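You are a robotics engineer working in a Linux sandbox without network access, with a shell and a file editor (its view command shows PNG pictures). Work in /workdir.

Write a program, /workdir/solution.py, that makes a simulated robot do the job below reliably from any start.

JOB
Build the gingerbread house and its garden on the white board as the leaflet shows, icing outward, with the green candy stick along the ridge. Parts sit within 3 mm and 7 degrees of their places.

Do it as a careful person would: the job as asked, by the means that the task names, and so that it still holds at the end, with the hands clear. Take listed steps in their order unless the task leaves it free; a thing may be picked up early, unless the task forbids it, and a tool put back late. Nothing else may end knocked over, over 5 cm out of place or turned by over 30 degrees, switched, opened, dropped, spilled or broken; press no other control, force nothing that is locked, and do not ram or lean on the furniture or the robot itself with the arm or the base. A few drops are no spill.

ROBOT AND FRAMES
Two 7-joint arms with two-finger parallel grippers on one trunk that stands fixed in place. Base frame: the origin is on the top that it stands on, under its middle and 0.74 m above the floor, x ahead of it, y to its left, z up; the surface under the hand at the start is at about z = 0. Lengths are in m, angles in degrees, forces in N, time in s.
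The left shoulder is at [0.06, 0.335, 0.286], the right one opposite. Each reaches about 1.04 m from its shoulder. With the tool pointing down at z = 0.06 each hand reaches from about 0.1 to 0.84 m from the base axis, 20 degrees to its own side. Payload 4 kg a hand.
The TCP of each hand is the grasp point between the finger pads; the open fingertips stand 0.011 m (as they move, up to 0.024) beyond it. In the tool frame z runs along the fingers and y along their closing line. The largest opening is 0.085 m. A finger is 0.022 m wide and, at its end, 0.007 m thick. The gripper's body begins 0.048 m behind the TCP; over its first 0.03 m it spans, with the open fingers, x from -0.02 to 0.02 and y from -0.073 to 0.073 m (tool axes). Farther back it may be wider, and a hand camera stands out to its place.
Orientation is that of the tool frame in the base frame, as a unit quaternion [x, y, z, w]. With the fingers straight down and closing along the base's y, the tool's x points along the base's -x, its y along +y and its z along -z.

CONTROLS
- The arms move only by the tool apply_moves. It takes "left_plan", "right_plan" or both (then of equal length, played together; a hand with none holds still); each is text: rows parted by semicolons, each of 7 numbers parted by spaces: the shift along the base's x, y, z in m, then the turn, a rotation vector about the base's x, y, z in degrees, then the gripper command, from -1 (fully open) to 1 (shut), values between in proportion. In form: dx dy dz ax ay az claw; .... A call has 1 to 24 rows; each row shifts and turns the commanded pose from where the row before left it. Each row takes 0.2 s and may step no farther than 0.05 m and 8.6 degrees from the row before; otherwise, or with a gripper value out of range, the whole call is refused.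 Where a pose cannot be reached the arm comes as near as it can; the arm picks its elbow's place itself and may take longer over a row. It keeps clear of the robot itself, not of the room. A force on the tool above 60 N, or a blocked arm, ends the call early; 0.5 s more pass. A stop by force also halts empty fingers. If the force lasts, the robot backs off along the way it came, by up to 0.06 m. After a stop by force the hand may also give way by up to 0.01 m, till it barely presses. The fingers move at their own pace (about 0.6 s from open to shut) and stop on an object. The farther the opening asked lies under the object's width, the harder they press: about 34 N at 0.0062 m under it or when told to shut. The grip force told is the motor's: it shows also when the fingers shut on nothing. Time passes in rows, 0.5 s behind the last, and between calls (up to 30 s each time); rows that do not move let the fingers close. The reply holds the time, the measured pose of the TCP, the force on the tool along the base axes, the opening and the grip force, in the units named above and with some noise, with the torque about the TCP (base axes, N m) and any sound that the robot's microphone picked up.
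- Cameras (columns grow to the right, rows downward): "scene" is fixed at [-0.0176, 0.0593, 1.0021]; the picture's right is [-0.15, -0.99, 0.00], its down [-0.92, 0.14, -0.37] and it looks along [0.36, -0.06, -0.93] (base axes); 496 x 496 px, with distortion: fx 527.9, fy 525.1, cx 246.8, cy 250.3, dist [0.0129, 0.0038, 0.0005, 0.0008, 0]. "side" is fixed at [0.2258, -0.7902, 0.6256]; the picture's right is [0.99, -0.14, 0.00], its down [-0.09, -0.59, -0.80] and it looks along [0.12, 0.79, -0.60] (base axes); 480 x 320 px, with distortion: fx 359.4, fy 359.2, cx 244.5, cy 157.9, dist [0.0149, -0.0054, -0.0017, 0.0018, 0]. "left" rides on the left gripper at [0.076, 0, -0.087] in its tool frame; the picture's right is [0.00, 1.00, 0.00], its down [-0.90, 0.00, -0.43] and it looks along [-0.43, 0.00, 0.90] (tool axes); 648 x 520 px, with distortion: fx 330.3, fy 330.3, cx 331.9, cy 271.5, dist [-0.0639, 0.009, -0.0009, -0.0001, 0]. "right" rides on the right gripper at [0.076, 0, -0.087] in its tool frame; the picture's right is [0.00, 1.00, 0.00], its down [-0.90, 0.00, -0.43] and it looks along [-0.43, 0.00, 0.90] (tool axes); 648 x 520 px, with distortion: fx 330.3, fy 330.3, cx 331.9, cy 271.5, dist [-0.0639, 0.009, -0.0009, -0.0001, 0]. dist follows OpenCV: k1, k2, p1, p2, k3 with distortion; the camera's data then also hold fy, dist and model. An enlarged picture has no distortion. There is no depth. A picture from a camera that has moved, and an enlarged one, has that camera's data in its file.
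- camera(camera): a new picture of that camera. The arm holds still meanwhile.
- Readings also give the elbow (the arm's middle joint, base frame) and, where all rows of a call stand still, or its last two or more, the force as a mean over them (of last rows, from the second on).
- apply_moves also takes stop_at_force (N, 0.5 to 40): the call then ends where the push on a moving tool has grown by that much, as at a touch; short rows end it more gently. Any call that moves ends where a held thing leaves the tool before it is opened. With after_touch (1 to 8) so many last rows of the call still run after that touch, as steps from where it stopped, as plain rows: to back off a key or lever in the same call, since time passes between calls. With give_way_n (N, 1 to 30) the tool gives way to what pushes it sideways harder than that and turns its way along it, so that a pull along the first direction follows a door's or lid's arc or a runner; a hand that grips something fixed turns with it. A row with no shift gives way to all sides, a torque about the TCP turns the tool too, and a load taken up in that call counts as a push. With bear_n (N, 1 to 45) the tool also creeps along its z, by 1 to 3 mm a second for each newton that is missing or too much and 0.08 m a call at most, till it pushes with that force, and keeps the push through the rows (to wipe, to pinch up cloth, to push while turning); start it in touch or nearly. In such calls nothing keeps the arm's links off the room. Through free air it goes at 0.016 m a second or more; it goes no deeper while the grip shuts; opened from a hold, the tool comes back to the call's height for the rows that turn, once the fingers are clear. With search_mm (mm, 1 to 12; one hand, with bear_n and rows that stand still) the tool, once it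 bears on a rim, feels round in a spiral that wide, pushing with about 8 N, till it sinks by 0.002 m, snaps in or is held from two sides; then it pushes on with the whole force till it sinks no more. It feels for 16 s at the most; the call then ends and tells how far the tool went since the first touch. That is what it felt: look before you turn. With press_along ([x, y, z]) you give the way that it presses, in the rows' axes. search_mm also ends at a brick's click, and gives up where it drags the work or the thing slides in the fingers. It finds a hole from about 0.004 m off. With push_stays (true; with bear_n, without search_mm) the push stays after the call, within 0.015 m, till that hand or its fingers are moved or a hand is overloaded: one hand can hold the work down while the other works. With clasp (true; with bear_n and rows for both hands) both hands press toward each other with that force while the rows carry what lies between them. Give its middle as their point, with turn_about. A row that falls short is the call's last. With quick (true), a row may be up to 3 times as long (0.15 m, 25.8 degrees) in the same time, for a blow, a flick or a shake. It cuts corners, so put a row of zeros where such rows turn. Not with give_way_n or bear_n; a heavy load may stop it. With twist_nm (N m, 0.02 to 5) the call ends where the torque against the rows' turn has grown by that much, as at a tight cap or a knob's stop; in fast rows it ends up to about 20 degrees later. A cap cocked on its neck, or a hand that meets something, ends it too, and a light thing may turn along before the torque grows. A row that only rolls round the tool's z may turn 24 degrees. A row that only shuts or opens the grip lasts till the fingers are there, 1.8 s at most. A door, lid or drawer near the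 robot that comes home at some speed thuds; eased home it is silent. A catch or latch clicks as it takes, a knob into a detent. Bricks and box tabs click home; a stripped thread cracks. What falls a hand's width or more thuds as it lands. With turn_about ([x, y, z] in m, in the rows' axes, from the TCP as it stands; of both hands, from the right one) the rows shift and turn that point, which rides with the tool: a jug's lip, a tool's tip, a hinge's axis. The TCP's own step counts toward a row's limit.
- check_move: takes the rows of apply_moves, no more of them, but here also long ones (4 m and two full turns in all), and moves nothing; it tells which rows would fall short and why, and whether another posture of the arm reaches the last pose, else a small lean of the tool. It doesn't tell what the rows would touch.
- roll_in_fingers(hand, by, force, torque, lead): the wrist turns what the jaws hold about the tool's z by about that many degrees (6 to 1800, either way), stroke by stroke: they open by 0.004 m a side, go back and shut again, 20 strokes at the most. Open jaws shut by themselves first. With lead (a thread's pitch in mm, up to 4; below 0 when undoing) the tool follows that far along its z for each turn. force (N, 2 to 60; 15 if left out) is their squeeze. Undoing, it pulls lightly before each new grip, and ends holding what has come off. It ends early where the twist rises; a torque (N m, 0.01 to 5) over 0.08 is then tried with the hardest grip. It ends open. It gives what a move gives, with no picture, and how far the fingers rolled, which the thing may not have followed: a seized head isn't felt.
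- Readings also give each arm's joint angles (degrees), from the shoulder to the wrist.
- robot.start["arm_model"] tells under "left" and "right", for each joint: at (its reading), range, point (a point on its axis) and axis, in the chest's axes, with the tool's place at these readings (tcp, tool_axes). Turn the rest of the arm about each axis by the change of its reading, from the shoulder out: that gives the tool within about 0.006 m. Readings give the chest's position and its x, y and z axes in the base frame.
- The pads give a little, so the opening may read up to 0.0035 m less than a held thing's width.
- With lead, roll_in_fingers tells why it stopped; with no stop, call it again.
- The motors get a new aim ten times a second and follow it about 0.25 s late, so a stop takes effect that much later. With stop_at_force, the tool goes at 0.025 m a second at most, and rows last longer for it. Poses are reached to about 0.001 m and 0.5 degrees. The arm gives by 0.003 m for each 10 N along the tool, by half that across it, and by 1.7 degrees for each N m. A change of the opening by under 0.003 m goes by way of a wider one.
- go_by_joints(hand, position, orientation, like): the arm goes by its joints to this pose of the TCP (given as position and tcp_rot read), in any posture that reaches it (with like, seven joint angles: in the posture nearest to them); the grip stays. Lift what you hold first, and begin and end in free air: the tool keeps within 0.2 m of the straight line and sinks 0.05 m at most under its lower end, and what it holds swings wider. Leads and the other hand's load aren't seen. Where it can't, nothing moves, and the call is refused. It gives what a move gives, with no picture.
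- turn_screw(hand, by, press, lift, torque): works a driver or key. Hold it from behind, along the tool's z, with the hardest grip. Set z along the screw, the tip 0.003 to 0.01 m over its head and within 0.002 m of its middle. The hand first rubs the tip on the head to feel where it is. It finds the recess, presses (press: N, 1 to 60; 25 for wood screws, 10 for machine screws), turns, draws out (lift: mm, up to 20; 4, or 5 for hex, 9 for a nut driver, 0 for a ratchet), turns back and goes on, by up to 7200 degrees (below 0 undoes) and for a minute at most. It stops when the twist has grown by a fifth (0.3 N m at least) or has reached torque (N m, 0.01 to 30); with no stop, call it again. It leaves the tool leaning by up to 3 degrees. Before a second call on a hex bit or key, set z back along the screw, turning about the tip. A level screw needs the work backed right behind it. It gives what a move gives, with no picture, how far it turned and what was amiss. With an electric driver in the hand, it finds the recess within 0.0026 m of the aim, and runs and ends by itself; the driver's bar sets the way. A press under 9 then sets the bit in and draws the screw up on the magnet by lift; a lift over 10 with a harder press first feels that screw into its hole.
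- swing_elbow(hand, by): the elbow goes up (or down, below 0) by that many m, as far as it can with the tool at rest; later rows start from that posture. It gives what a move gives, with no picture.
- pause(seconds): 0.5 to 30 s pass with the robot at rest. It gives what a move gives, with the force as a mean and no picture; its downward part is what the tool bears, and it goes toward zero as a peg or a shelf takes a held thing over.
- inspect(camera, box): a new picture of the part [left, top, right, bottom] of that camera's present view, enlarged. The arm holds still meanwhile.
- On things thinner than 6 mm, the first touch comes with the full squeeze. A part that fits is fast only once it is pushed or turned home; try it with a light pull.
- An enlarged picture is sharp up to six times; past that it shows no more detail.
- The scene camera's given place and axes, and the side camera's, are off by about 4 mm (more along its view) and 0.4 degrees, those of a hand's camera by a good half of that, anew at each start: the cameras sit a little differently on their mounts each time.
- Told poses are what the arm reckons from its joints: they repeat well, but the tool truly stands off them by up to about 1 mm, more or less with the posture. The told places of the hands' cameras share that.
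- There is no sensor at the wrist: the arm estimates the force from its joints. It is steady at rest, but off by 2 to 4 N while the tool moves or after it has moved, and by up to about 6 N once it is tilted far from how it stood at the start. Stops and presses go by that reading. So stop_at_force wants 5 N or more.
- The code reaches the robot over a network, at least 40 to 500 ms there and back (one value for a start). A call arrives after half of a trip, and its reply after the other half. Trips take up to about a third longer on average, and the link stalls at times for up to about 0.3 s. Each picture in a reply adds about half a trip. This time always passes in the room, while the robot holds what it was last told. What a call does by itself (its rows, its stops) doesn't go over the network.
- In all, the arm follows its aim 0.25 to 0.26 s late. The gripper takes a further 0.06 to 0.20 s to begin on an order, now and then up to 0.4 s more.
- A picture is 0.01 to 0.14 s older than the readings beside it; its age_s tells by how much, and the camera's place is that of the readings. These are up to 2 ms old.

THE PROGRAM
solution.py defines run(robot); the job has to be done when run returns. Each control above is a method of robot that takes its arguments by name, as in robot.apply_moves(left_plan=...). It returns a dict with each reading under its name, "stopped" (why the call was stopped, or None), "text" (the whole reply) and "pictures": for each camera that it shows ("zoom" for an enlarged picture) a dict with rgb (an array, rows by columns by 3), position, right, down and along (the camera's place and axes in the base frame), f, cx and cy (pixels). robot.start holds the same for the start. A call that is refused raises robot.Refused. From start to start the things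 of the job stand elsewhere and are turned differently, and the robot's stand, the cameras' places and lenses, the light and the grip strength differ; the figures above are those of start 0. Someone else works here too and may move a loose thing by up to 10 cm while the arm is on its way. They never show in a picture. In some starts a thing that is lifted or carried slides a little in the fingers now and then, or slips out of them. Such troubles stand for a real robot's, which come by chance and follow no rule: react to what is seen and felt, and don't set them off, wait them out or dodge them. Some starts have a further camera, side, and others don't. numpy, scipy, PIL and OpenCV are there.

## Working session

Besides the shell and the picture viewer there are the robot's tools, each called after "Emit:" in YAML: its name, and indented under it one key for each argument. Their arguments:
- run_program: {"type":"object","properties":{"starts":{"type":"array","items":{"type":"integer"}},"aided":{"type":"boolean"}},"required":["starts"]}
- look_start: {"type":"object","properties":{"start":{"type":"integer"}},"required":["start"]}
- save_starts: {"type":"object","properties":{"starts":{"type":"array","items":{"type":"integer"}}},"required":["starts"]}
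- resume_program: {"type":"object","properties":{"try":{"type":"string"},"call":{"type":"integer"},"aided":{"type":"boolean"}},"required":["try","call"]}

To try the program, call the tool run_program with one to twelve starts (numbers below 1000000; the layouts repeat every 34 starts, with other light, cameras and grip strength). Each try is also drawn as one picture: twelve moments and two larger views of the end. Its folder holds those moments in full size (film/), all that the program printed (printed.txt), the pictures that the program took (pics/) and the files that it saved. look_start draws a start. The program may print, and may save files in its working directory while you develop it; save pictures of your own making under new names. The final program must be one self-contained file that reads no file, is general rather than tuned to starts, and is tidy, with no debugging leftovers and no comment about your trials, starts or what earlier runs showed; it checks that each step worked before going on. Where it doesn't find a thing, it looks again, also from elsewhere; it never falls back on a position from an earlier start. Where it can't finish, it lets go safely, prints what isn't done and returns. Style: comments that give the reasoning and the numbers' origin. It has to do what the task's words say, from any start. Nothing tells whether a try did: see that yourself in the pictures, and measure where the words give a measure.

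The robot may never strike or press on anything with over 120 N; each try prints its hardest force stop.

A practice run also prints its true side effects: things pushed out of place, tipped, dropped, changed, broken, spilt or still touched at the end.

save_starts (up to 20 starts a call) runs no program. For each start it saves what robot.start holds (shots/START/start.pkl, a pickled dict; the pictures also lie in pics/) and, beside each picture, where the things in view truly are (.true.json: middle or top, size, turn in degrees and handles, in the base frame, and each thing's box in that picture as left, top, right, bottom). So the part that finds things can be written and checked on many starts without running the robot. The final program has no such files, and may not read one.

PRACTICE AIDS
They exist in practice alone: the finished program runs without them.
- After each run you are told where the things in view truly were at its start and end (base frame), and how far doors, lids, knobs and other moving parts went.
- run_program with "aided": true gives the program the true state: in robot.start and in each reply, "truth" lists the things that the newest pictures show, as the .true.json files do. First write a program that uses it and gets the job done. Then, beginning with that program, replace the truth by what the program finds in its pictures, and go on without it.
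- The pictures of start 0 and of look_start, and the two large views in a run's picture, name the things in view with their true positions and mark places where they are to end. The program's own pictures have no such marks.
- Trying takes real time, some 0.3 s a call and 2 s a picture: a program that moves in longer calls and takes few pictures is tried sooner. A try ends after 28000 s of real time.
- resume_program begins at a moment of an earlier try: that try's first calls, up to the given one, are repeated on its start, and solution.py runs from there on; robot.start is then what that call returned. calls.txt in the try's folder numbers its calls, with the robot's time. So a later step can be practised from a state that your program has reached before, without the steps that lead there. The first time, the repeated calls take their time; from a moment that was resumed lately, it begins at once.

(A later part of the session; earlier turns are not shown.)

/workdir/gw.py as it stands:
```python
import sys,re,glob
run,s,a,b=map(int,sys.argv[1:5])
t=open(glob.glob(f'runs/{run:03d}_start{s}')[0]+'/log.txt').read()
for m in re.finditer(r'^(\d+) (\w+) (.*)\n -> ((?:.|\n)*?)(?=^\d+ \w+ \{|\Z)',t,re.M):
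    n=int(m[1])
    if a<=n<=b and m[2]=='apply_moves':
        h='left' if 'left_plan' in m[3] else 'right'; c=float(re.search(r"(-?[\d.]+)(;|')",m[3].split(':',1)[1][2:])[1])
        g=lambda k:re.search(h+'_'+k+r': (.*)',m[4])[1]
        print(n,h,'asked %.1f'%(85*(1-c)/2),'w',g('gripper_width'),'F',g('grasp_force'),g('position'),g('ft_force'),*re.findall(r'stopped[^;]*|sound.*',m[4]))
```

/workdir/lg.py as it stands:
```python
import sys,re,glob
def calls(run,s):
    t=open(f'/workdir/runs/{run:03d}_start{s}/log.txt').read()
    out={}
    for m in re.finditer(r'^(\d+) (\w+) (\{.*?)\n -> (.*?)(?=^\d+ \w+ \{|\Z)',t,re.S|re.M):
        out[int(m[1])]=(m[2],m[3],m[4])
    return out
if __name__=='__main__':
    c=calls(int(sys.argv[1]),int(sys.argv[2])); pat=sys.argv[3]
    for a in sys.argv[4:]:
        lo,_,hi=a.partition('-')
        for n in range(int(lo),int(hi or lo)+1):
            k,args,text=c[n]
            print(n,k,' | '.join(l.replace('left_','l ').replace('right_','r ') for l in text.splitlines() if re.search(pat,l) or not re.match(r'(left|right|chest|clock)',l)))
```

Emit:
run_program:
  starts: [102,108,109,110,111,112,113,114,115,116]

```text
start 102: the program ran to its end; ended at 769 s after 411 calls; force stops 0; side effects: none; picture: runs/030_start102/film.png
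truly, at the start (base frame, m): slotted house board middle [0.398, 0.039, 0.01], turned 89.0 degrees; gingerbread side wall middle [0.268, 0.268, 0.047], turned -89.0 degrees; gingerbread door gable middle [0.36, 0.269, 0.064], turned -89.0 degrees; gingerbread roof middle [0.452, 0.27, 0.056], turned -89.0 degrees; gingerbread fence middle [0.244, -0.178, 0.034], turned -99.0 degrees; candy cane middle [0.263, -0.257, 0.044], turned -9.0 degrees; gingerbread side wall middle [0.314, 0.268, 0.047], turned -89.0 degrees; gingerbread window gable middle [0.406, 0.27, 0.064], turned -89.0 degrees; gingerbread roof middle [0.498, 0.271, 0.056], turned -89.0 degrees; gingerbread fence middle [0.289, -0.185, 0.034], turned -99.0 degrees; candy cane middle [0.322, -0.266, 0.044], turned -9.0 degrees; gingerbread door piece middle [0.198, -0.171, 0.04], turned -99.0 degrees; tabbed tree half middle [0.335, -0.192, 0.048], turned -99.0 degrees; pointed tree half middle [0.38, -0.199, 0.051], turned -99.0 degrees; lollipop middle [0.347, -0.374, 0.008], turned -66.0 degrees; candy stick middle [0.369, -0.274, 0.069], turned -9.0 degrees
truly, at the end (base frame, m): slotted house board middle [0.398, 0.039, 0.01], turned 89.0 degrees; gingerbread side wall middle [0.374, 0.055, 0.045], turned 178.0 degrees; gingerbread door gable middle [0.417, 0.013, 0.073], turned 88.0 degrees; gingerbread roof middle [0.373, 0.05, 0.096], turned 178.0 degrees; gingerbread fence middle [0.478, -0.042, 0.032], turned -91.0 degrees; candy cane middle [0.455, 0.056, 0.046], turned 93.0 degrees; gingerbread side wall middle [0.372, -0.025, 0.045], turned -1.0 degrees; gingerbread window gable middle [0.328, 0.016, 0.073], turned -91.0 degrees; gingerbread roof middle [0.371, -0.02, 0.096],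 turned -2.0 degrees; gingerbread fence middle [0.481, 0.066, 0.032], turned -91.0 degrees; candy cane middle [0.454, -0.03, 0.046], turned -94.0 degrees; gingerbread door piece middle [0.428, 0.014, 0.038], turned 89.0 degrees; tabbed tree half middle [0.366, 0.125, 0.046], turned -91.0 degrees; pointed tree half middle [0.366, 0.125, 0.06], turned -1.0 degrees; lollipop middle [0.459, 0.131, 0.046], turned -43.0 degrees; candy stick middle [0.373, 0.015, 0.132], turned 88.0 degrees
383 !! lollipop: it didn't go in
411 the house and its garden are built

start 108: the program ran to its end; ended at 918 s after 462 calls; force stops 0; side effects: none; picture: runs/030_start108/film.png
truly, at the start (base frame, m): slotted house board middle [0.294, 0.078, 0.01], turned -173.0 degrees; gingerbread side wall middle [0.234, 0.306, 0.047], turned -83.0 degrees; gingerbread door gable middle [0.326, 0.317, 0.064], turned -83.0 degrees; gingerbread roof middle [0.417, 0.328, 0.056], turned -83.0 degrees; gingerbread fence middle [0.255, -0.207, 0.034], turned -98.0 degrees; candy cane middle [0.276, -0.285, 0.044], turned -8.0 degrees; gingerbread side wall middle [0.28, 0.311, 0.047], turned -83.0 degrees; gingerbread window gable middle [0.371, 0.322, 0.064], turned -83.0 degrees; gingerbread roof middle [0.463, 0.333, 0.056], turned -83.0 degrees; gingerbread fence middle [0.3, -0.213, 0.034], turned -98.0 degrees; candy cane middle [0.335, -0.293, 0.044], turned -8.0 degrees; gingerbread door piece middle [0.209, -0.201, 0.04], turned -98.0 degrees; tabbed tree half middle [0.346, -0.219, 0.048], turned -98.0 degrees; pointed tree half middle [0.391, -0.225, 0.051], turned -98.0 degrees; lollipop middle [0.136, -0.079, 0.008], turned 85.0 degrees; candy stick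 middle [0.382, -0.299, 0.069], turned -8.0 degrees
truly, at the end (base frame, m): slotted house board middle [0.294, 0.078, 0.01], turned -173.0 degrees; gingerbread side wall middle [0.282, 0.051, 0.045], turned -83.0 degrees; gingerbread door gable middle [0.316, 0.1, 0.073], turned -173.0 degrees; gingerbread roof middle [0.356, 0.059, 0.096], turned 97.0 degrees; gingerbread fence middle [0.363, 0.169, 0.032], turned -173.0 degrees; candy cane middle [0.354, 0.144, 0.046], turned 9.0 degrees; gingerbread side wall middle [0.361, 0.06, 0.045], turned 97.0 degrees; gingerbread window gable middle [0.327, 0.011, 0.073], turned 7.0 degrees; gingerbread roof middle [0.287, 0.052, 0.096], turned -83.0 degrees; gingerbread fence middle [0.255, 0.156, 0.032], turned 6.0 degrees; candy cane middle [0.27, 0.133, 0.046], turned -172.0 degrees; gingerbread door piece middle [0.315, 0.11, 0.038], turned -173.0 degrees; tabbed tree half middle [0.213, 0.033, 0.046], turned -173.0 degrees; pointed tree half middle [0.213, 0.033, 0.06], turned -83.0 degrees; lollipop middle [0.193, 0.124, 0.046], turned 165.0 degrees; candy stick middle [0.321, 0.056, 0.132], turned -173.0 degrees
462 the house and its garden are built

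start 109: the program ran to its end; ended at 428 s after 219 calls; force stops 0; side effects: none; picture: runs/030_start109/film.png
truly, at the start (base frame, m): slotted house board middle [0.438, -0.01, 0.01], turned 0.0 degrees; gingerbread side wall middle [0.176, -0.124, 0.047], turned -5.0 degrees; gingerbread door gable middle [0.184, -0.032, 0.064], turned -5.0 degrees; gingerbread roof middle [0.192, 0.06, 0.056], turned -5.0 degrees; gingerbread fence middle [0.741, -0.153, 0.034], turned 26.0 degrees; candy cane middle [0.795, -0.093, 0.044], turned 116.0 degrees; gingerbread side wall middle [0.18, -0.078, 0.047], turned -5.0 degrees; gingerbread window gable middle [0.188, 0.014, 0.064], turned -5.0 degrees; gingerbread roof middle [0.196, 0.105, 0.056], turned -5.0 degrees; gingerbread fence middle [0.721, -0.112, 0.034], turned 26.0 degrees; candy cane middle [0.769, -0.039, 0.044], turned 116.0 degrees; gingerbread door piece middle [0.761, -0.195, 0.04], turned 26.0 degrees; tabbed tree half middle [0.701, -0.07, 0.048], turned 26.0 degrees; pointed tree half middle [0.682, -0.029, 0.051], turned 26.0 degrees; lollipop middle [0.488, -0.202, 0.008], turned -64.0 degrees; candy stick middle [0.749, 0.004, 0.069], turned 116.0 degrees
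truly, at the end (base frame, m): slotted house board middle [0.438, -0.01, 0.01], turned 0.0 degrees; gingerbread side wall middle [0.453, 0.015, 0.045], turned 91.0 degrees; gingerbread door gable middle [0.414, -0.03, 0.073], turned 0.0 degrees; gingerbread roof middle [0.192, 0.06, 0.056], turned -5.0 degrees; gingerbread fence middle [0.741, -0.153, 0.034], turned 26.0 degrees; candy cane middle [0.795, -0.093, 0.044], turned 116.0 degrees; gingerbread side wall middle [0.373, 0.015, 0.045], turned -89.0 degrees; gingerbread window gable middle [0.413, 0.06, 0.073], turned -180.0 degrees; gingerbread roof middle [0.196, 0.105, 0.056], turned -5.0 degrees; gingerbread fence middle [0.721, -0.112, 0.034], turned 26.0 degrees; candy cane middle [0.769, -0.039, 0.044], turned 116.0 degrees; gingerbread door piece middle [0.412, -0.063, 0.024], turned -5.0 degrees; tabbed tree half middle [0.701, -0.07, 0.048], turned 26.0 degrees; pointed tree half middle [0.682, -0.029, 0.051], turned 26.0 degrees; lollipop middle [0.488, -0.202, 0.008], turned -64.0 degrees; candy stick middle [0.749, 0.004, 0.069], turned 116.0 degrees
212 !! door: it isn't where it was let go
219 !! door: it can't be found
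219 not done: door, tabbed tree half, pointed tree half, left roof, right roof, candy stick, left fence, right fence, left cane, right cane, lollipop

start 110: the program ran to its end; ended at 340 s after 225 calls; force stops 0; side effects: none; picture: runs/030_start110/film.png
truly, at the start (base frame, m): slotted house board middle [0.335, -0.043, 0.01], turned -11.0 degrees; gingerbread side wall middle [0.152, 0.221, 0.047], turned -81.0 degrees; gingerbread door gable middle [0.243, 0.236, 0.064], turned -81.0 degrees; gingerbread roof middle [0.334, 0.251, 0.056], turned -81.0 degrees; gingerbread fence middle [0.322, -0.301, 0.034], turned -73.0 degrees; candy cane middle [0.374, -0.363, 0.044], turned 17.0 degrees; gingerbread side wall middle [0.198, 0.228, 0.047], turned -81.0 degrees; gingerbread window gable middle [0.288, 0.243, 0.064], turned -81.0 degrees; gingerbread roof middle [0.379, 0.258, 0.056], turned -81.0 degrees; gingerbread fence middle [0.366, -0.287, 0.034], turned -73.0 degrees; candy cane middle [0.431, -0.346, 0.044], turned 17.0 degrees; gingerbread door piece middle [0.278, -0.314, 0.04], turned -73.0 degrees; tabbed tree half middle [0.41, -0.274, 0.048], turned -73.0 degrees; pointed tree half middle [0.454, -0.26, 0.051], turned -73.0 degrees; lollipop middle [0.044, -0.168, 0.008], turned -73.0 degrees; candy stick middle [0.477, -0.332, 0.069], turned 17.0 degrees
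truly, at the end (base frame, m): slotted house board middle [0.335, -0.043, 0.01], turned -11.0 degrees; gingerbread side wall middle [0.355, -0.021, 0.045], turned 79.0 degrees; gingerbread door gable middle [0.308, -0.058, 0.073], turned -11.0 degrees; gingerbread roof middle [0.334, 0.251, 0.056], turned -81.0 degrees; gingerbread fence middle [0.322, -0.301, 0.034], turned -73.0 degrees; candy cane middle [0.374, -0.363, 0.044], turned 17.0 degrees; gingerbread side wall middle [0.277, -0.006, 0.045], turned -101.0 degrees; gingerbread window gable middle [0.325, 0.03, 0.073], turned 169.0 degrees; gingerbread roof middle [0.379, 0.258, 0.056], turned -81.0 degrees; gingerbread fence middle [0.366, -0.287, 0.034], turned -73.0 degrees; candy cane middle [0.431, -0.346, 0.044], turned 17.0 degrees; gingerbread door piece middle [0.278, -0.313, 0.04], turned 107.0 degrees; tabbed tree half middle [0.41, -0.274, 0.048], turned -73.0 degrees; pointed tree half middle [0.454, -0.26, 0.051], turned -73.0 degrees; lollipop middle [0.044, -0.168, 0.008], turned -73.0 degrees; candy stick middle [0.477, -0.332, 0.069], turned 17.0 degrees
155 !! door: it has slid in the fingers
167 !! door: it can't be made out in the fingers
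180 !! door: it can't be made out in the fingers
193 !! door: it can't be made out in the fingers
205 !! door: it can't be made out in the fingers
217 !! door: it can't be made out in the fingers
221 !! door: no arm can take it to its place
225 !! door: no arm can take it to its place
ABORT

start 111: the program ran to its end; ended at 891 s after 469 calls; force stops 0; side effects: none; picture: runs/030_start111/film.png
truly, at the start (base frame, m): slotted house board middle [0.357, 0.096, 0.01], turned -94.0 degrees; gingerbread side wall middle [0.187, 0.393, 0.047], turned -82.0 degrees; gingerbread door gable middle [0.278, 0.407, 0.064], turned -82.0 degrees; gingerbread roof middle [0.369, 0.42, 0.056], turned -82.0 degrees; gingerbread fence middle [0.181, -0.161, 0.034], turned -87.0 degrees; candy cane middle [0.216, -0.235, 0.044], turned 3.0 degrees; gingerbread side wall middle [0.233, 0.4, 0.047], turned -82.0 degrees; gingerbread window gable middle [0.324, 0.414, 0.064], turned -82.0 degrees; gingerbread roof middle [0.415, 0.427, 0.056], turned -82.0 degrees; gingerbread fence middle [0.227, -0.159, 0.034], turned -87.0 degrees; candy cane middle [0.275, -0.232, 0.044], turned 3.0 degrees; gingerbread door piece middle [0.135, -0.163, 0.04], turned -87.0 degrees; tabbed tree half middle [0.273, -0.157, 0.048], turned -87.0 degrees; pointed tree half middle [0.319, -0.155, 0.051], turned -87.0 degrees; lollipop middle [0.136, 0.015, 0.008], turned 6.0 degrees; candy stick middle [0.323, -0.23, 0.069], turned 3.0 degrees
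truly, at the end (base frame, m): slotted house board middle [0.357, 0.096, 0.01], turned -94.0 degrees; gingerbread side wall middle [0.381, 0.079, 0.045], turned -4.0 degrees; gingerbread door gable middle [0.339, 0.121, 0.073], turned -94.0 degrees; gingerbread roof middle [0.382, 0.083, 0.096], turned -4.0 degrees; gingerbread fence middle [0.273, 0.072, 0.032], turned 86.0 degrees; candy cane middle [0.298, 0.083, 0.046], turned -90.0 degrees; gingerbread side wall middle [0.387, 0.159, 0.045], turned 176.0 degrees; gingerbread window gable middle [0.429, 0.115, 0.073], turned 86.0 degrees; gingerbread roof middle [0.387, 0.159, 0.098], turned -176.0 degrees; gingerbread fence middle [0.281, 0.18, 0.032], turned -94.0 degrees; candy cane middle [0.304, 0.167, 0.046], turned 83.0 degrees; gingerbread door piece middle [0.329, 0.123, 0.038], turned -94.0 degrees; tabbed tree half middle [0.386, 0.008, 0.046], turned -94.0 degrees; pointed tree half middle [0.386, 0.008, 0.06], turned -4.0 degrees; lollipop middle [0.29, 0.005, 0.046], turned 159.0 degrees; candy stick middle [0.385, 0.118, 0.132], turned 87.0 degrees
89 !! window gable: it has slid in the fingers
161 !! door: it didn't go in
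464 !! left roof: no arm can take it to its place
469 !! left roof: no arm can take it to its place
469 not done: left roof

start 112: the program ran to its end; ended at 757 s after 417 calls; force stops 0; side effects: none; picture: runs/030_start112/film.png
truly, at the start (base frame, m): slotted house board middle [0.334, 0.137, 0.01], turned 168.0 degrees; gingerbread side wall middle [0.256, 0.363, 0.047], turned -78.0 degrees; gingerbread door gable middle [0.346, 0.381, 0.064], turned -78.0 degrees; gingerbread roof middle [0.436, 0.399, 0.056], turned -78.0 degrees; gingerbread fence middle [0.152, -0.11, 0.034], turned -104.0 degrees; candy cane middle [0.164, -0.19, 0.044], turned -14.0 degrees; gingerbread side wall middle [0.301, 0.372, 0.047], turned -78.0 degrees; gingerbread window gable middle [0.391, 0.39, 0.064], turned -78.0 degrees; gingerbread roof middle [0.481, 0.409, 0.056], turned -78.0 degrees; gingerbread fence middle [0.196, -0.121, 0.034], turned -104.0 degrees; candy cane middle [0.223, -0.205, 0.044], turned -14.0 degrees; gingerbread door piece middle [0.107, -0.099, 0.04], turned -104.0 degrees; tabbed tree half middle [0.241, -0.132, 0.048], turned -104.0 degrees; pointed tree half middle [0.286, -0.143, 0.051], turned -104.0 degrees; lollipop middle [0.441, -0.142, 0.008], turned 27.0 degrees; candy stick middle [0.269, -0.216, 0.069], turned -14.0 degrees
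truly, at the end (base frame, m): slotted house board middle [0.334, 0.137, 0.01], turned 168.0 degrees; gingerbread side wall middle [0.315, 0.115, 0.045], turned -102.0 degrees; gingerbread door gable middle [0.363, 0.15, 0.073], turned 168.0 degrees; gingerbread roof middle [0.32, 0.114, 0.096], turned -102.0 degrees; gingerbread fence middle [0.428, 0.201, 0.032], turned -12.0 degrees; candy cane middle [0.413, 0.18, 0.046], turned -11.0 degrees; gingerbread side wall middle [0.393, 0.098, 0.045], turned 78.0 degrees; gingerbread window gable middle [0.345, 0.063, 0.073], turned -12.0 degrees; gingerbread roof middle [0.388, 0.099, 0.096], turned 78.0 degrees; gingerbread fence middle [0.323, 0.223, 0.032], turned -12.0 degrees; candy cane middle [0.329, 0.191, 0.046], turned -162.0 degrees; gingerbread door piece middle [0.365, 0.16, 0.038], turned 169.0 degrees; tabbed tree half middle [0.244, 0.12, 0.046], turned 168.0 degrees; pointed tree half middle [0.244, 0.121, 0.06], turned -102.0 degrees; lollipop middle [0.441, -0.142, 0.008], turned 27.0 degrees; candy stick middle [0.355, 0.108, 0.132], turned -12.0 degrees
135 !! door: it has slid in the fingers
143 !! door: it has slid in the fingers
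151 !! door: it has slid in the fingers
158 !! door: it has slid in the fingers
294 !! left fence: it has slid in the fingers
410 !! right cane: it slipped out of the fingers
417 !! right cane: it can't be found
417 not done: right cane, lollipop

start 113: the program ran to its end; ended at 510 s after 303 calls; force stops 0; side effects: none; picture: runs/030_start113/film.png
truly, at the start (base frame, m): slotted house board middle [0.306, -0.144, 0.01], turned 14.0 degrees; gingerbread side wall middle [0.164, 0.175, 0.047], turned -114.0 degrees; gingerbread door gable middle [0.248, 0.138, 0.064], turned -114.0 degrees; gingerbread roof middle [0.333, 0.101, 0.056], turned -114.0 degrees; gingerbread fence middle [0.241, -0.335, 0.034], turned -90.0 degrees; candy cane middle [0.273, -0.41, 0.044], turned 0.0 degrees; gingerbread side wall middle [0.206, 0.156, 0.047], turned -114.0 degrees; gingerbread window gable middle [0.291, 0.119, 0.064], turned -114.0 degrees; gingerbread roof middle [0.375, 0.082, 0.056], turned -114.0 degrees; gingerbread fence middle [0.287, -0.335, 0.034], turned -90.0 degrees; candy cane middle [0.333, -0.41, 0.044], turned 0.0 degrees; gingerbread door piece middle [0.195, -0.335, 0.04], turned -90.0 degrees; tabbed tree half middle [0.333, -0.335, 0.048], turned -90.0 degrees; pointed tree half middle [0.379, -0.335, 0.051], turned -90.0 degrees; lollipop middle [0.241, -0.516, 0.008], turned -94.0 degrees; candy stick middle [0.38, -0.41, 0.069], turned 0.0 degrees
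truly, at the end (base frame, m): slotted house board middle [0.306, -0.144, 0.01], turned 14.0 degrees; gingerbread side wall middle [0.314, -0.116, 0.045], turned 104.0 degrees; gingerbread door gable middle [0.286, -0.169, 0.073], turned 14.0 degrees; gingerbread roof middle [0.241, -0.134, 0.096], turned -76.0 degrees; gingerbread fence middle [0.241, -0.335, 0.034], turned -90.0 degrees; candy cane middle [0.273, -0.41, 0.044], turned 0.0 degrees; gingerbread side wall middle [0.237, -0.135, 0.045], turned -76.0 degrees; gingerbread window gable middle [0.265, -0.082, 0.073], turned -166.0 degrees; gingerbread roof middle [0.309, -0.118, 0.096], turned 104.0 degrees; gingerbread fence middle [0.287, -0.335, 0.034], turned -90.0 degrees; candy cane middle [0.333, -0.41, 0.044], turned 0.0 degrees; gingerbread door piece middle [0.288, -0.179, 0.038], turned 14.0 degrees; tabbed tree half middle [0.38, -0.09, 0.046], turned -166.0 degrees; pointed tree half middle [0.38, -0.089, 0.06], turned -76.0 degrees; lollipop middle [0.241, -0.516, 0.008], turned -94.0 degrees; candy stick middle [0.353, -0.257, 0.027], turned -24.0 degrees
164 !! door: it has slid in the fingers
296 !! candy stick: it slipped out of the fingers
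303 !! candy stick: it can't be found
303 not done: candy stick, left fence, right fence, left cane, right cane, lollipop

start 114: the program ran to its end; ended at 395 s after 210 calls; force stops 0; side effects: none; picture: runs/030_start114/film.png
truly, at the start (base frame, m): slotted house board middle [0.336, 0.004, 0.01], turned -12.0 degrees; gingerbread side wall middle [0.193, 0.346, 0.047], turned -118.0 degrees; gingerbread door gable middle [0.274, 0.302, 0.064], turned -118.0 degrees; gingerbread roof middle [0.355, 0.259, 0.056], turned -118.0 degrees; gingerbread fence middle [0.272, -0.208, 0.034], turned -88.0 degrees; candy cane middle [0.307, -0.281, 0.044], turned 3.0 degrees; gingerbread side wall middle [0.233, 0.324, 0.047], turned -118.0 degrees; gingerbread window gable middle [0.314, 0.281, 0.064], turned -118.0 degrees; gingerbread roof middle [0.395, 0.237, 0.056], turned -118.0 degrees; gingerbread fence middle [0.318, -0.206, 0.034], turned -88.0 degrees; candy cane middle [0.367, -0.279, 0.044], turned 3.0 degrees; gingerbread door piece middle [0.226, -0.21, 0.04], turned -88.0 degrees; tabbed tree half middle [0.364, -0.204, 0.048], turned -88.0 degrees; pointed tree half middle [0.41, -0.202, 0.051], turned -88.0 degrees; lollipop middle [0.084, 0.106, 0.008], turned -121.0 degrees; candy stick middle [0.414, -0.276, 0.069], turned 2.0 degrees
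truly, at the end (base frame, m): slotted house board middle [0.336, 0.004, 0.01], turned -12.0 degrees; gingerbread side wall middle [0.356, 0.026, 0.045], turned 78.0 degrees; gingerbread door gable middle [0.307, -0.01, 0.073], turned -12.0 degrees; gingerbread roof middle [0.355, 0.259, 0.056], turned -118.0 degrees; gingerbread fence middle [0.272, -0.208, 0.034], turned -88.0 degrees; candy cane middle [0.307, -0.281, 0.044], turned 3.0 degrees; gingerbread side wall middle [0.278, 0.042, 0.045], turned -102.0 degrees; gingerbread window gable middle [0.326, 0.078, 0.073], turned 168.0 degrees; gingerbread roof middle [0.395, 0.237, 0.056], turned -118.0 degrees; gingerbread fence middle [0.318, -0.206, 0.034], turned -88.0 degrees; candy cane middle [0.367, -0.279, 0.044], turned 3.0 degrees; gingerbread door piece middle [0.17, 0.331, 0.026], turned 66.0 degrees; tabbed tree half middle [0.364, -0.204, 0.048], turned -88.0 degrees; pointed tree half middle [0.41, -0.202, 0.051], turned -88.0 degrees; lollipop middle [0.084, 0.106, 0.008], turned -121.0 degrees; candy stick middle [0.414, -0.276, 0.069], turned 2.0 degrees
166 !! door: it didn't go in
202 !! door: it didn't go in
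205 !! door: it slipped out of the fingers
210 !! door: it can't be found
210 not done: door, tabbed tree half, pointed tree half, left roof, right roof, candy stick, left fence, right fence, left cane, right cane, lollipop

start 115: the program ran to its end; ended at 859 s after 471 calls; force stops 0; side effects: none; picture: runs/030_start115/film.png
truly, at the start (base frame, m): slotted house board middle [0.388, -0.218, 0.01], turned -178.0 degrees; gingerbread side wall middle [0.13, 0.021, 0.047], turned -80.0 degrees; gingerbread door gable middle [0.221, 0.037, 0.064], turned -80.0 degrees; gingerbread roof middle [0.311, 0.053, 0.056], turned -80.0 degrees; gingerbread fence middle [0.166, -0.456, 0.034], turned -92.0 degrees; candy cane middle [0.195, -0.532, 0.044], turned -2.0 degrees; gingerbread side wall middle [0.175, 0.029, 0.047], turned -80.0 degrees; gingerbread window gable middle [0.266, 0.045, 0.064], turned -80.0 degrees; gingerbread roof middle [0.357, 0.06, 0.056], turned -80.0 degrees; gingerbread fence middle [0.212, -0.458, 0.034], turned -92.0 degrees; candy cane middle [0.255, -0.534, 0.044], turned -2.0 degrees; gingerbread door piece middle [0.12, -0.455, 0.04], turned -92.0 degrees; tabbed tree half middle [0.258, -0.459, 0.048], turned -92.0 degrees; pointed tree half middle [0.304, -0.46, 0.051], turned -92.0 degrees; lollipop middle [0.194, -0.273, 0.008], turned 11.0 degrees; candy stick middle [0.302, -0.535, 0.069], turned -2.0 degrees
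truly, at the end (base frame, m): slotted house board middle [0.388, -0.218, 0.01], turned -178.0 degrees; gingerbread side wall middle [0.454, -0.241, 0.045], turned 92.0 degrees; gingerbread door gable middle [0.413, -0.197, 0.073], turned -178.0 degrees; gingerbread roof middle [0.379, -0.244, 0.096], turned -88.0 degrees; gingerbread fence middle [0.464, -0.134, 0.032], turned 2.0 degrees; candy cane middle [0.453, -0.159, 0.046], turned 0.0 degrees; gingerbread side wall middle [0.374, -0.244, 0.045], turned -88.0 degrees; gingerbread window gable middle [0.416, -0.287, 0.073], turned 2.0 degrees; gingerbread roof middle [0.449, -0.241, 0.096], turned 92.0 degrees; gingerbread fence middle [0.356, -0.137, 0.032], turned 2.0 degrees; candy cane middle [0.368, -0.161, 0.046], turned -176.0 degrees; gingerbread door piece middle [0.412, -0.188, 0.038], turned -178.0 degrees; tabbed tree half middle [0.304, -0.256, 0.046], turned 2.0 degrees; pointed tree half middle [0.304, -0.256, 0.06], turned 92.0 degrees; lollipop middle [0.288, -0.161, 0.046], turned 15.0 degrees; candy stick middle [0.414, -0.243, 0.132], turned 2.0 degrees
294 !! left fence: the board isn't where it was
304 !! left fence: the board isn't where it was
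313 !! left fence: it has slid in the fingers
320 !! left fence: it has slid in the fingers
471 the house and its garden are built

start 116: the program ran to its end; ended at 595 s after 347 calls; force stops 0; side effects: none; picture: runs/030_start116/film.png
truly, at the start (base frame, m): slotted house board middle [0.311, 0.004, 0.01], turned -46.0 degrees; gingerbread side wall middle [0.214, 0.296, 0.047], turned -97.0 degrees; gingerbread door gable middle [0.306, 0.285, 0.064], turned -97.0 degrees; gingerbread roof middle [0.397, 0.274, 0.056], turned -97.0 degrees; gingerbread fence middle [0.246, -0.23, 0.034], turned -91.0 degrees; candy cane middle [0.276, -0.305, 0.044], turned -1.0 degrees; gingerbread side wall middle [0.26, 0.29, 0.047], turned -97.0 degrees; gingerbread window gable middle [0.351, 0.279, 0.064], turned -97.0 degrees; gingerbread roof middle [0.443, 0.269, 0.056], turned -97.0 degrees; gingerbread fence middle [0.292, -0.231, 0.034], turned -91.0 degrees; candy cane middle [0.336, -0.307, 0.044], turned -1.0 degrees; gingerbread door piece middle [0.2, -0.229, 0.04], turned -91.0 degrees; tabbed tree half middle [0.338, -0.232, 0.048], turned -91.0 degrees; pointed tree half middle [0.384, -0.233, 0.051], turned -91.0 degrees; lollipop middle [0.256, -0.387, 0.008], turned 41.0 degrees; candy stick middle [0.384, -0.308, 0.069], turned -1.0 degrees
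truly, at the end (base frame, m): slotted house board middle [0.311, 0.004, 0.01], turned -46.0 degrees; gingerbread side wall middle [0.285, 0.069, 0.045], turned -137.0 degrees; gingerbread door gable middle [0.279, 0.009, 0.073], turned -46.0 degrees; gingerbread roof middle [0.281, 0.074, 0.097], turned -129.0 degrees; gingerbread fence middle [0.246, -0.23, 0.034], turned -91.0 degrees; candy cane middle [0.276, -0.305, 0.044], turned -1.0 degrees; gingerbread side wall middle [0.34, 0.011, 0.045], turned 43.0 degrees; gingerbread window gable middle [0.345, 0.07, 0.073], turned 134.0 degrees; gingerbread roof middle [0.336, 0.015, 0.096], turned 42.0 degrees; gingerbread fence middle [0.292, -0.231, 0.034], turned -91.0 degrees; candy cane middle [0.336, -0.307, 0.044], turned -1.0 degrees; gingerbread door piece middle [0.272, 0.002, 0.038], turned -46.0 degrees; tabbed tree half middle [0.395, -0.033, 0.046], turned -46.0 degrees; pointed tree half middle [0.395, -0.033, 0.06], turned -136.0 degrees; lollipop middle [0.256, -0.387, 0.008], turned 41.0 degrees; candy stick middle [0.384, -0.308, 0.069], turned -1.0 degrees
156 !! door: it has slid in the fingers
185 !! door: it has slid in the fingers
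194 !! door: it has slid in the fingers
203 !! door: it has slid in the fingers
341 !! left roof: no arm can take it to its place
347 !! left roof: no arm can take it to its place
347 not done: left roof, candy stick, left fence, right fence, left cane, right cane, lollipop
```

```bash
cd /workdir; sec(){ awk -v a="$2" -v b="$3" '$0~a{p=1} p&&$0~b{exit} p' runs/030_start$1/out.txt | grep -v "over \|fingers \[\|refit small\|refit board" | cut -c1-150 | sed 's/  */ /g'; }; for s in 109 110 114; do echo == $s; sec $s "plan door [0-9]" "plan tabbed" | head -${N:-48}; done
```

```text
== 109
 151 286 f64 plan door 3.2 [('leave', 'right', 'a slot of the large rack'), ('take', 'left', 'a slot of the large rack'), ('leave', 'left', 'door')]
 159 312 f66 refit door 0.74 109 [-0.1 0. -0. 0.6 0. -0.2]
 161 317 f66 at [-0.6 -0.7 0.2 0.1 -0.1 -0.2]
 162 318 f66 grip 6.6 6.2 6.7 2.7
 167 327 f67 refit large rack 0.99 988 [-0.5 0.5 0. -0.1 -0.1 -0.3]
 167 327 f68 held 1.0 68 0.3 0.2 False
 170 332 f68 line [-0.2 0.2 -0.1 0.1 0.3 0.3]
 171 334 f68 in -1.1 [-0.8 -0.1 1.1 -0.2 -0.1 0. ]
 172 334 f69 held 0.79 68 0.3 0.2 False
 175 337 f70 refit large rack 1.0 1115 [-0.1 -0.2 0.1 -0. -0.2 0. ]
 175 337 f71 refit door 0.59 105 [-0.1 -0.4 0. 0.5 0. -0.3]
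 175 337 f71 verify 1 [-0.1 -0.6 0. 0.5 0. -0.3]
 175 337 f71 verify 1 [-0.1 -0.6 0. 0.5 0. -0.3]
 175 337 f71 plan door 1.4 [('leave', 'left', 'door')] 32 [ 0. 0.5 -0.87] [ 0. -5. 10.]
 183 356 f72 refit large rack 1.0 1093 [ 1.2 -0. 0.7 0.1 -0.1 0.2]
 183 356 f73 refit door 0.67 116 [ 0.3 -0.6 -0.1 1.6 0. -0. ]
 185 361 f73 at [-0.4 0.8 0.5 0.3 0. -0. ]
 186 362 f73 grip 32 30.6 44.4 0.2
 188 364 f73 grip 32 30.4 31.1 2.0
 190 367 f73 grip 32 30.2 31.1 2.3
 194 372 f75 held 1.0 29 0.5 1.5 False
 197 376 f75 line [-0.4 -0.5 -0.2 -0. -0.4 -0.4]
 198 378 f75 in -1.1 [ 0.3 0.9 1.1 -0.1 0.3 -0. ]
 199 378 f76 held 0.69 21 2.8 4.6 False
 202 381 f78 refit door 0.37 24 [-0.2 0. 0. -0.5 -0. -0. ]
 205 388 f80 refit door 0.33 77 [-1.4 2.3 0.2 -0.8 -3.4 4.5]
 205 388 f81 refit door 0.41 114 [-0.2 1.1 -1.9 -0.5 -3.7 5.5]
 205 388 f82 refit door 0.4 59 [-2.9 6.9 -1. 2.2 5.6 -3.3]
 212 410 f84 refit door 0.24 91 [-1.3 0.9 -2.1 -3.5 -2.6 5.1]
 212 410 f85 refit door 0.51 167 [-0. 1.5 -2.5 -3.2 -1.7 8.1]
 212 410 f86 refit door 0.22 89 [ 2.3 5.3 1.1 6.9 -6.5 9.2]
 212 410 f86 !! door: it isn't where it was let go
 219 424 f87 !! door: it can't be found
 219 424 f87 not done: door, tabbed tree half, pointed tree half, left roof, right roof, candy stick, left fence, right fence, left cane, right cane
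 219 424 f87 real 615 cpu 39
== 110
 117 202 f39 plan door 4.4 [('leave', 'left', 'a slot of the small rack'), ('take', 'left', 'a slot of the small rack'), ('leave', 'left', 'door')] 
 126 225 f41 refit door 0.78 104 [ 0. 0.3 0. 0.6 0. -0. ]
 128 230 f41 at [ 0.4 -0.5 0.5 -0.1 0.1 -0.3]
 129 231 f41 grip 32 30.6 31.3 3.1
 134 241 f43 held 1.0 111 1.6 0.6 False
 137 246 f43 line [ 0. -0.2 1.5 -0.2 0.3 -0.1]
 138 248 f43 in -1.1 [ 0.1 -0.2 1.1 0. -0.4 0. ]
 139 248 f44 held 1.0 77 1.3 2.1 False
 142 251 f46 refit door 0.89 106 [-0.1 -0.3 -0. -1. -0. 0.1]
 142 251 f46 verify 1 [-0.1 0. -0. -1. -0. 0.1]
 142 251 f46 verify 1 [-0.1 0. -0. -1. -0. 0.1]
 142 251 f46 plan door 1.6 [('leave', 'left', 'door')] 32 [ 0. 0.26 -0.97] [ 0. -6. 7.]
 146 254 f48 refit door 0.96 133 [-0.2 -0.1 -0. -0.4 -0. 0. ]
 148 258 f48 at [-0.3 0.5 0. -0. 0.2 -0.3]
 149 259 f48 grip 32 30.6 29.2 26.8
 151 260 f49 refit door 0.94 73 [-4. 0.2 5.2 -0.9 3. 1.1]
 155 268 f51 held 0.47 33 0.4 4.4 True
 155 268 f51 !! door: it has slid in the fingers
 159 274 f53 refit door 0.25 129 [ -4. -1. -10.7 4.6 -17.4 -2.3]
 159 274 f54 refit door 0.49 86 [ -0.6 1.8 -17.8 -2. 2.2 -0.5]
 159 274 f55 refit door 0.43 77 [-0.1 0.2 0.3 0.7 0.8 -0.2]
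 163 277 f57 refit door 0.35 129 [ -0.3 1.8 -12. -6.2 -13.7 -0.1]
 163 277 f58 refit door 0.31 119 [ -0.6 -0.7 -3.9 10. 14.6 -10.7]
 163 277 f59 refit door 0.24 95 [-0.1 0. 0.2 2.3 -0.5 -0.9]
 167 281 f61 refit door 0.18 123 [ -4.4 -0.4 -11.5 0.7 -14. 2.2]
 167 281 f62 refit door 0.18 142 [ 3.6 0.6 -2.8 -4.4 16. 0.5]
 167 281 f63 refit door 0.23 110 [ 0.1 -0. -0.4 -0.6 -0.9 0.2]
 167 281 f63 !! door: it can't be made out in the fingers
 171 283 f65 refit door 0.16 121 [ -4.2 -0.5 -11.3 1.1 -12.6 1.4]
 171 283 f66 refit door 0.51 83 [ 0.2 2.6 -13.9 -5.5 11.4 -11.5]
 171 283 f67 refit door 0.36 91 [ 0.2 0.6 -0.1 1.7 -1.8 -1.9]
 175 287 f69 refit door 0.43 126 [ 0.1 0.6 -10.8 -1.3 -11.1 -1.1]
 175 287 f70 refit door 0.36 123 [ 0.3 -0. -5.7 -2.3 11.9 4.1]
 175 287 f71 refit door 0.48 87 [-0.3 -0.1 -0.4 0.5 -0.4 1.1]
 180 295 f73 refit door 0.35 155 [ 0.5 1.5 -1.9 -4.1 -9.6 -2.7]
 180 295 f74 refit door 0.6 109 [ -2.1 0.4 -27.3 -8.2 -28.7 -1.7]
 180 295 f75 refit door 0.65 110 [ 0.2 0.6 -0.1 3.6 -0.6 1.5]
 180 295 f75 !! door: it can't be made out in the fingers
 184 297 f77 refit door 0.22 244 [-16.6 2.9 32.7 -12.6 -0.7 8.9]
 184 297 f78 refit door 0.54 252 [-13. 2.1 -2.5 1.6 -16.5 -5.4]
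 184 297 f79 refit door 0.48 281 [ 1. 2.2 0.8 -0.4 0.3 -3.1]
 188 301 f81 refit door 0.31 162 [ 4.6 1.8 -8.5 -6. 0.4 -0.3]
 188 301 f82 refit door 0.17 188 [-1.5 -2.2 -9.6 6.5 30.5 -6.1]
 193 308 f84 refit door 0.28 115 [ -5.9 0. -9.9 0. -11.4 -0.3]
 193 308 f85 refit door 0.29 113 [ 2.1 -0.2 -3.9 -1.1 -2.5 1.8]
 193 308 f86 refit door 0.22 96 [ 0.1 -0. -0. -0.2 -0.5 0.3]
 193 308 f86 !! door: it can't be made out in the fingers
 197 311 f88 refit door 0.25 125 [ -3.1 -0.7 -11.9 4.1 -18.5 -3.7]
== 114
 122 244 f39 plan door 4.0 [('leave', 'left', 'a slot of the small rack'), ('take', 'left', 'a slot of the small rack'), ('leave', 'left', 'door')] 
 130 269 f41 refit door 0.71 123 [ 0.1 -0.2 -0. 0.7 0. -0.3]
 132 274 f41 at [ 0.3 0. -0.6 -0.1 -0.1 0.1]
 133 275 f41 grip 6.6 6.2 6.7 3.0
 138 285 f43 held 0.98 92 1.0 0.8 False
 141 290 f43 line [-0.8 0.2 -0.9 0.1 0.1 0.1]
 142 292 f43 in -0.3 [-0. 0.7 0.3 -0.3 0. -0.4]
 143 292 f44 held 0.82 88 0.4 0.2 False
 146 295 f46 refit door 0.82 126 [ 0.2 -0.3 0. -0.2 -0. 0.4]
 146 295 f46 verify 1 [ 0.2 -0.2 0. -0.2 -0. 0.4]
 146 295 f46 verify 1 [ 0.2 -0.2 0. -0.2 -0. 0.4]
 146 295 f46 plan door 1.7 [('leave', 'left', 'door')] 32 [ 0. 0.26 -0.97] [ 0. -6. 7.]
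 150 301 f48 refit door 0.96 138 [ 0.5 -0.2 -0. -0.1 0. -0. ]
 152 306 f48 at [ 0.1 -0.1 0.3 -0. 0.2 0. ]
 153 307 f48 grip 32 30.6 31.6 1.5
 155 309 f48 grip 32 30.4 31.6 1.9
 157 311 f48 grip 32 30.2 31.6 2.3
 161 318 f50 held 0.95 44 0.4 1.1 False
 164 323 f50 line [ 0.1 -0. 0.5 -0.1 -0.5 -0.2]
 165 324 f50 in 7.6 [ 0.2 -0.1 -7.6 0.2 0.2 -0.2]
 166 326 f50 !! door: it didn't go in
 170 332 f52 refit door 0.94 145 [ 1.9 -0.1 -3. 1.3 -4.6 -1.8]
 170 332 f53 refit door 0.94 147 [ 0.1 0. -0.1 0. -0.2 0. ]
 170 332 f54 refit door 0.95 146 [ 0. -0.3 -0. 1.4 0.5 0.3]
 170 332 f54 measured [ 3.3 0.5 -3.4 2.7 -4.3 -1.5]
 170 332 f54 plan door 3.8 [('leave', 'left', 'a slot of the small rack'), ('take', 'left', 'a slot of the small rack'), ('leave', 'left', 'door')] 
 174 340 f56 held 0.88 124 0.8 0.6 False
 177 345 f56 line [-0.2 0.2 0.1 -0.2 -0.2 -0.3]
 178 347 f56 in 0.3 [-0.3 0.8 -0.3 -0.3 -0.2 -0.2]
 179 347 f57 held 0.73 87 0.7 7.4 False
 182 350 f59 refit door 0.95 125 [ 0.3 -0.3 -0. -0.3 0. -0. ]
 182 350 f59 verify 1 [ 0.3 -0.2 -0. -0.3 0. -0. ]
 182 350 f59 verify 1 [ 0.3 -0.2 -0. -0.3 0. -0. ]
 182 350 f59 plan door 1.5 [('leave', 'left', 'door')] 32 [ 0. 0.26 -0.97] [ 0. -6. 7.]
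 186 354 f61 refit door 0.96 141 [ 0.4 -0.3 -0. -0.1 0. 0. ]
 188 358 f61 at [-0.5 0.2 -0.1 0.2 -0.2 -0.3]
 189 360 f61 grip 32 30.6 31.6 1.7
 191 362 f61 grip 32 30.4 31.6 2.2
 193 364 f61 grip 32 30.2 31.3 2.5
 197 370 f63 held 1.0 42 0.1 5.7 False
 200 375 f63 line [ 0.2 0. 0.5 -0.4 0. 0.4]
 201 376 f63 in 7.2 [-0.3 0.2 -7.2 0.1 0. -0.3]
 202 378 f63 !! door: it didn't go in
 205 384 f64 refit door 0.08 111 [-1.6 0.1 -2.7 -0.2 0.8 0.1]
 205 384 f64 !! door: it slipped out of the fingers
 210 391 f65 !! door: it can't be found
 210 391 f65 not done: door, tabbed tree half, pointed tree half, left roof, right roof, candy stick, left fence, right fence, left cane, right cane
 210 391 f65 real 634 cpu 37
```

```bash
cd /workdir; python gw.py 30 110 147 154; echo; python gw.py 30 109 184 201; echo; grep -h " grip 3" runs/030_*/out.txt | awk '{print $5,$6,$7,$8}' | tr '\n' ';'; echo;  grep -h " grip 6.6" runs/030_*/out.txt | awk '{print $8}' | sort -n| tr '\n' ' '; python lg.py 30 109 'clock' 185-187;  python lg.py 30 110 'clock' 148-150
```

```text
147 left asked 43.0 w 0.0432 F 0.0 [0.2912, -0.3099, 0.0561] [0.6, -0.2, -1.2]
148 left asked 43.0 w 0.0432 F 0.0 [0.2898, -0.3103, 0.05] [1.4, 0.0, -0.2]
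149 left asked 30.6 w 0.0292 F 26.8 [0.2895, -0.31, 0.0504] [1.3, 0.3, 0.4]
150 left asked 30.6 w 0.0304 F 0.0 [0.2893, -0.3098, 0.0519] [1.8, -1.3, 0.3] stopped in row 3 (left hand): the held thing left the tool
152 left asked 30.6 w 0.0304 F 0.1 [0.2895, -0.3096, 0.0832] [1.1, 0.9, -1.1]
154 left asked 30.6 w 0.0304 F 0.1 [0.302, -0.0793, 0.0814] [0.3, -2.5, -0.3]

184 left asked 43.0 w 0.0429 F 0.0 [0.1824, -0.0517, 0.0573] [-0.6, 0.8, 1.0]
185 left asked 43.0 w 0.0429 F 0.2 [0.1837, -0.0501, 0.051] [-0.9, 0.9, 1.6]
186 left asked 30.6 w 0.0444 F 0.2 [0.1837, -0.0501, 0.0514] [-1.0, 0.8, 1.1]
187 left asked 42.9 w 0.0433 F 0.0 [0.1837, -0.0501, 0.0513] [-1.0, 0.9, 1.1]
188 left asked 30.4 w 0.0311 F 2.0 [0.1836, -0.0502, 0.0513] [-1.1, 1.0, 1.3]
189 left asked 42.9 w 0.0433 F 0.0 [0.1836, -0.0502, 0.0513] [-1.1, 1.1, 1.4]
190 left asked 30.2 w 0.0311 F 2.3 [0.1836, -0.0502, 0.0512] [-1.0, 1.1, 1.6]
191 left asked 30.2 w 0.0314 F 1.9 [0.1838, -0.0503, 0.0847] [0.7, 1.1, -0.9]
193 left asked 30.2 w 0.0314 F 2.0 [0.4132, -0.0551, 0.0816] [1.4, 0.3, 0.9]
195 left asked 30.2 w 0.0314 F 2.1 [0.4135, -0.0549, 0.068] [0.4, 0.9, 0.3]
196 left asked 30.2 w 0.0314 F 2.2 [0.414, -0.0556, 0.065] [0.5, 1.5, 0.6]
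197 left asked 30.2 w 0.0314 F 2.3 [0.4142, -0.0549, 0.0617] [0.5, 1.0, 0.7]
198 left asked 30.2 w 0.0311 F 1.7 [0.4135, -0.0563, 0.0484] [0.0, 1.2, 3.0]
200 left asked 38.0 w 0.0385 F 0.1 [0.4135, -0.0562, 0.0483] [0.3, 1.3, 1.6]
201 left asked 38.0 w 0.0385 F 0.0 [0.4129, -0.0858, 0.1002] [0.4, 0.7, -0.5]

32 30.6 31.4 1.6;32 30.4 31.1 3.3;30.4 24.4 30.0 25.7;30.4 24.4 30.0 21.9;30.4 24.4 30.0 21.6;32 30.6 31.6 1.5;32 30.4 31.6 1.8;32 30.2 31.6 2.2;32 30.0 31.6 1.9;32 29.8 30.8 7.3;30.4 24.4 30.0 12.1;30.4 24.4 30.0 12.0;32 30.6 44.4 0.2;32 30.4 31.1 2.0;32 30.2 31.1 2.3;32 30.6 31.3 3.1;32 30.6 29.2 26.8;32 30.6 31.7 2.0;32 30.4 31.7 1.6;32 30.2 31.2 1.3;32 30.0 31.2 2.1;32 29.8 31.2 1.7;32 29.6 31.2 2.7;32 30.6 30.1 20.6;30.4 24.4 30.1 13.7;30.4 24.4 30.1 13.3;32 30.6 31.3 2.0;32 30.4 31.3 3.1;30.4 24.4 30.1 20.3;30.4 24.4 30.1 19.4;30.4 24.4 30.1 17.9;32 30.6 31.6 1.7;32 30.4 31.6 1.9;32 30.2 30.8 7.6;32 30.6 31.6 1.5;32 30.4 31.6 1.9;32 30.2 31.6 2.3;32 30.6 31.6 1.7;32 30.4 31.6 2.2;32 30.2 31.3 2.5;32 30.6 31.2 2.6;30.4 24.4 30.0 21.2;30.4 24.4 30.0 21.3;32 30.6 31.5 1.5;32 30.4 31.2 2.4;32 30.6 31.2 3.2;32 30.6 30.7 0.1;32 30.4 30.7 0.1;32 30.2 30.5 1.4;32 30.0 30.7 0.5;32 29.8 30.5 1.9;32 29.6 30.5 2.6;
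0.0 0.0 0.0 0.1 0.1 0.1 0.1 0.1 0.1 0.1 0.2 0.2 0.4 0.4 0.5 0.7 0.9 0.9 0.9 1.0 1.1 1.2 1.2 1.3 1.3 1.4 1.4 1.4 1.4 1.4 1.4 1.5 1.5 1.6 1.6 1.6 1.6 1.6 1.6 1.7 1.7 1.7 1.7 1.8 1.8 1.9 1.9 1.9 1.9 1.9 1.9 1.9 1.9 2.0 2.0 2.0 2.0 2.0 2.0 2.0 2.1 2.1 2.1 2.1 2.1 2.1 2.1 2.1 2.2 2.2 2.2 2.2 2.2 2.2 2.2 2.3 2.3 2.3 2.4 2.4 2.4 2.4 2.4 2.4 2.4 2.4 2.5 2.5 2.5 2.5 2.5 2.5 2.6 2.6 2.6 2.6 2.7 2.7 2.7 2.7 2.7 2.7 2.7 2.7 2.8 2.8 2.8 2.8 2.8 2.8 2.9 2.9 2.9 2.9 3.0 3.0 3.0 3.1 3.1 3.1 3.1 3.2 3.2 3.3 3.4 3.4 3.5 3.5 3.5 3.5 3.6 3.6 3.6 3.6 3.8 3.8 3.9 3.9 4.0 4.1 4.1 4.1 4.2 4.2 4.2 4.5 4.5 4.5 4.6 4.6 4.7 4.7 4.8 5.2 5.5 5.8 5.8 185 apply_moves clock: 360.9
186 apply_moves clock: 362.4
187 apply_moves clock: 363.5
148 apply_moves clock: 258.5
149 apply_moves clock: 259.4
150 apply_moves clock: 260.4 | stopped in row 3 (left hand): the held thing left the tool; the commanded pose is now the measured one
```

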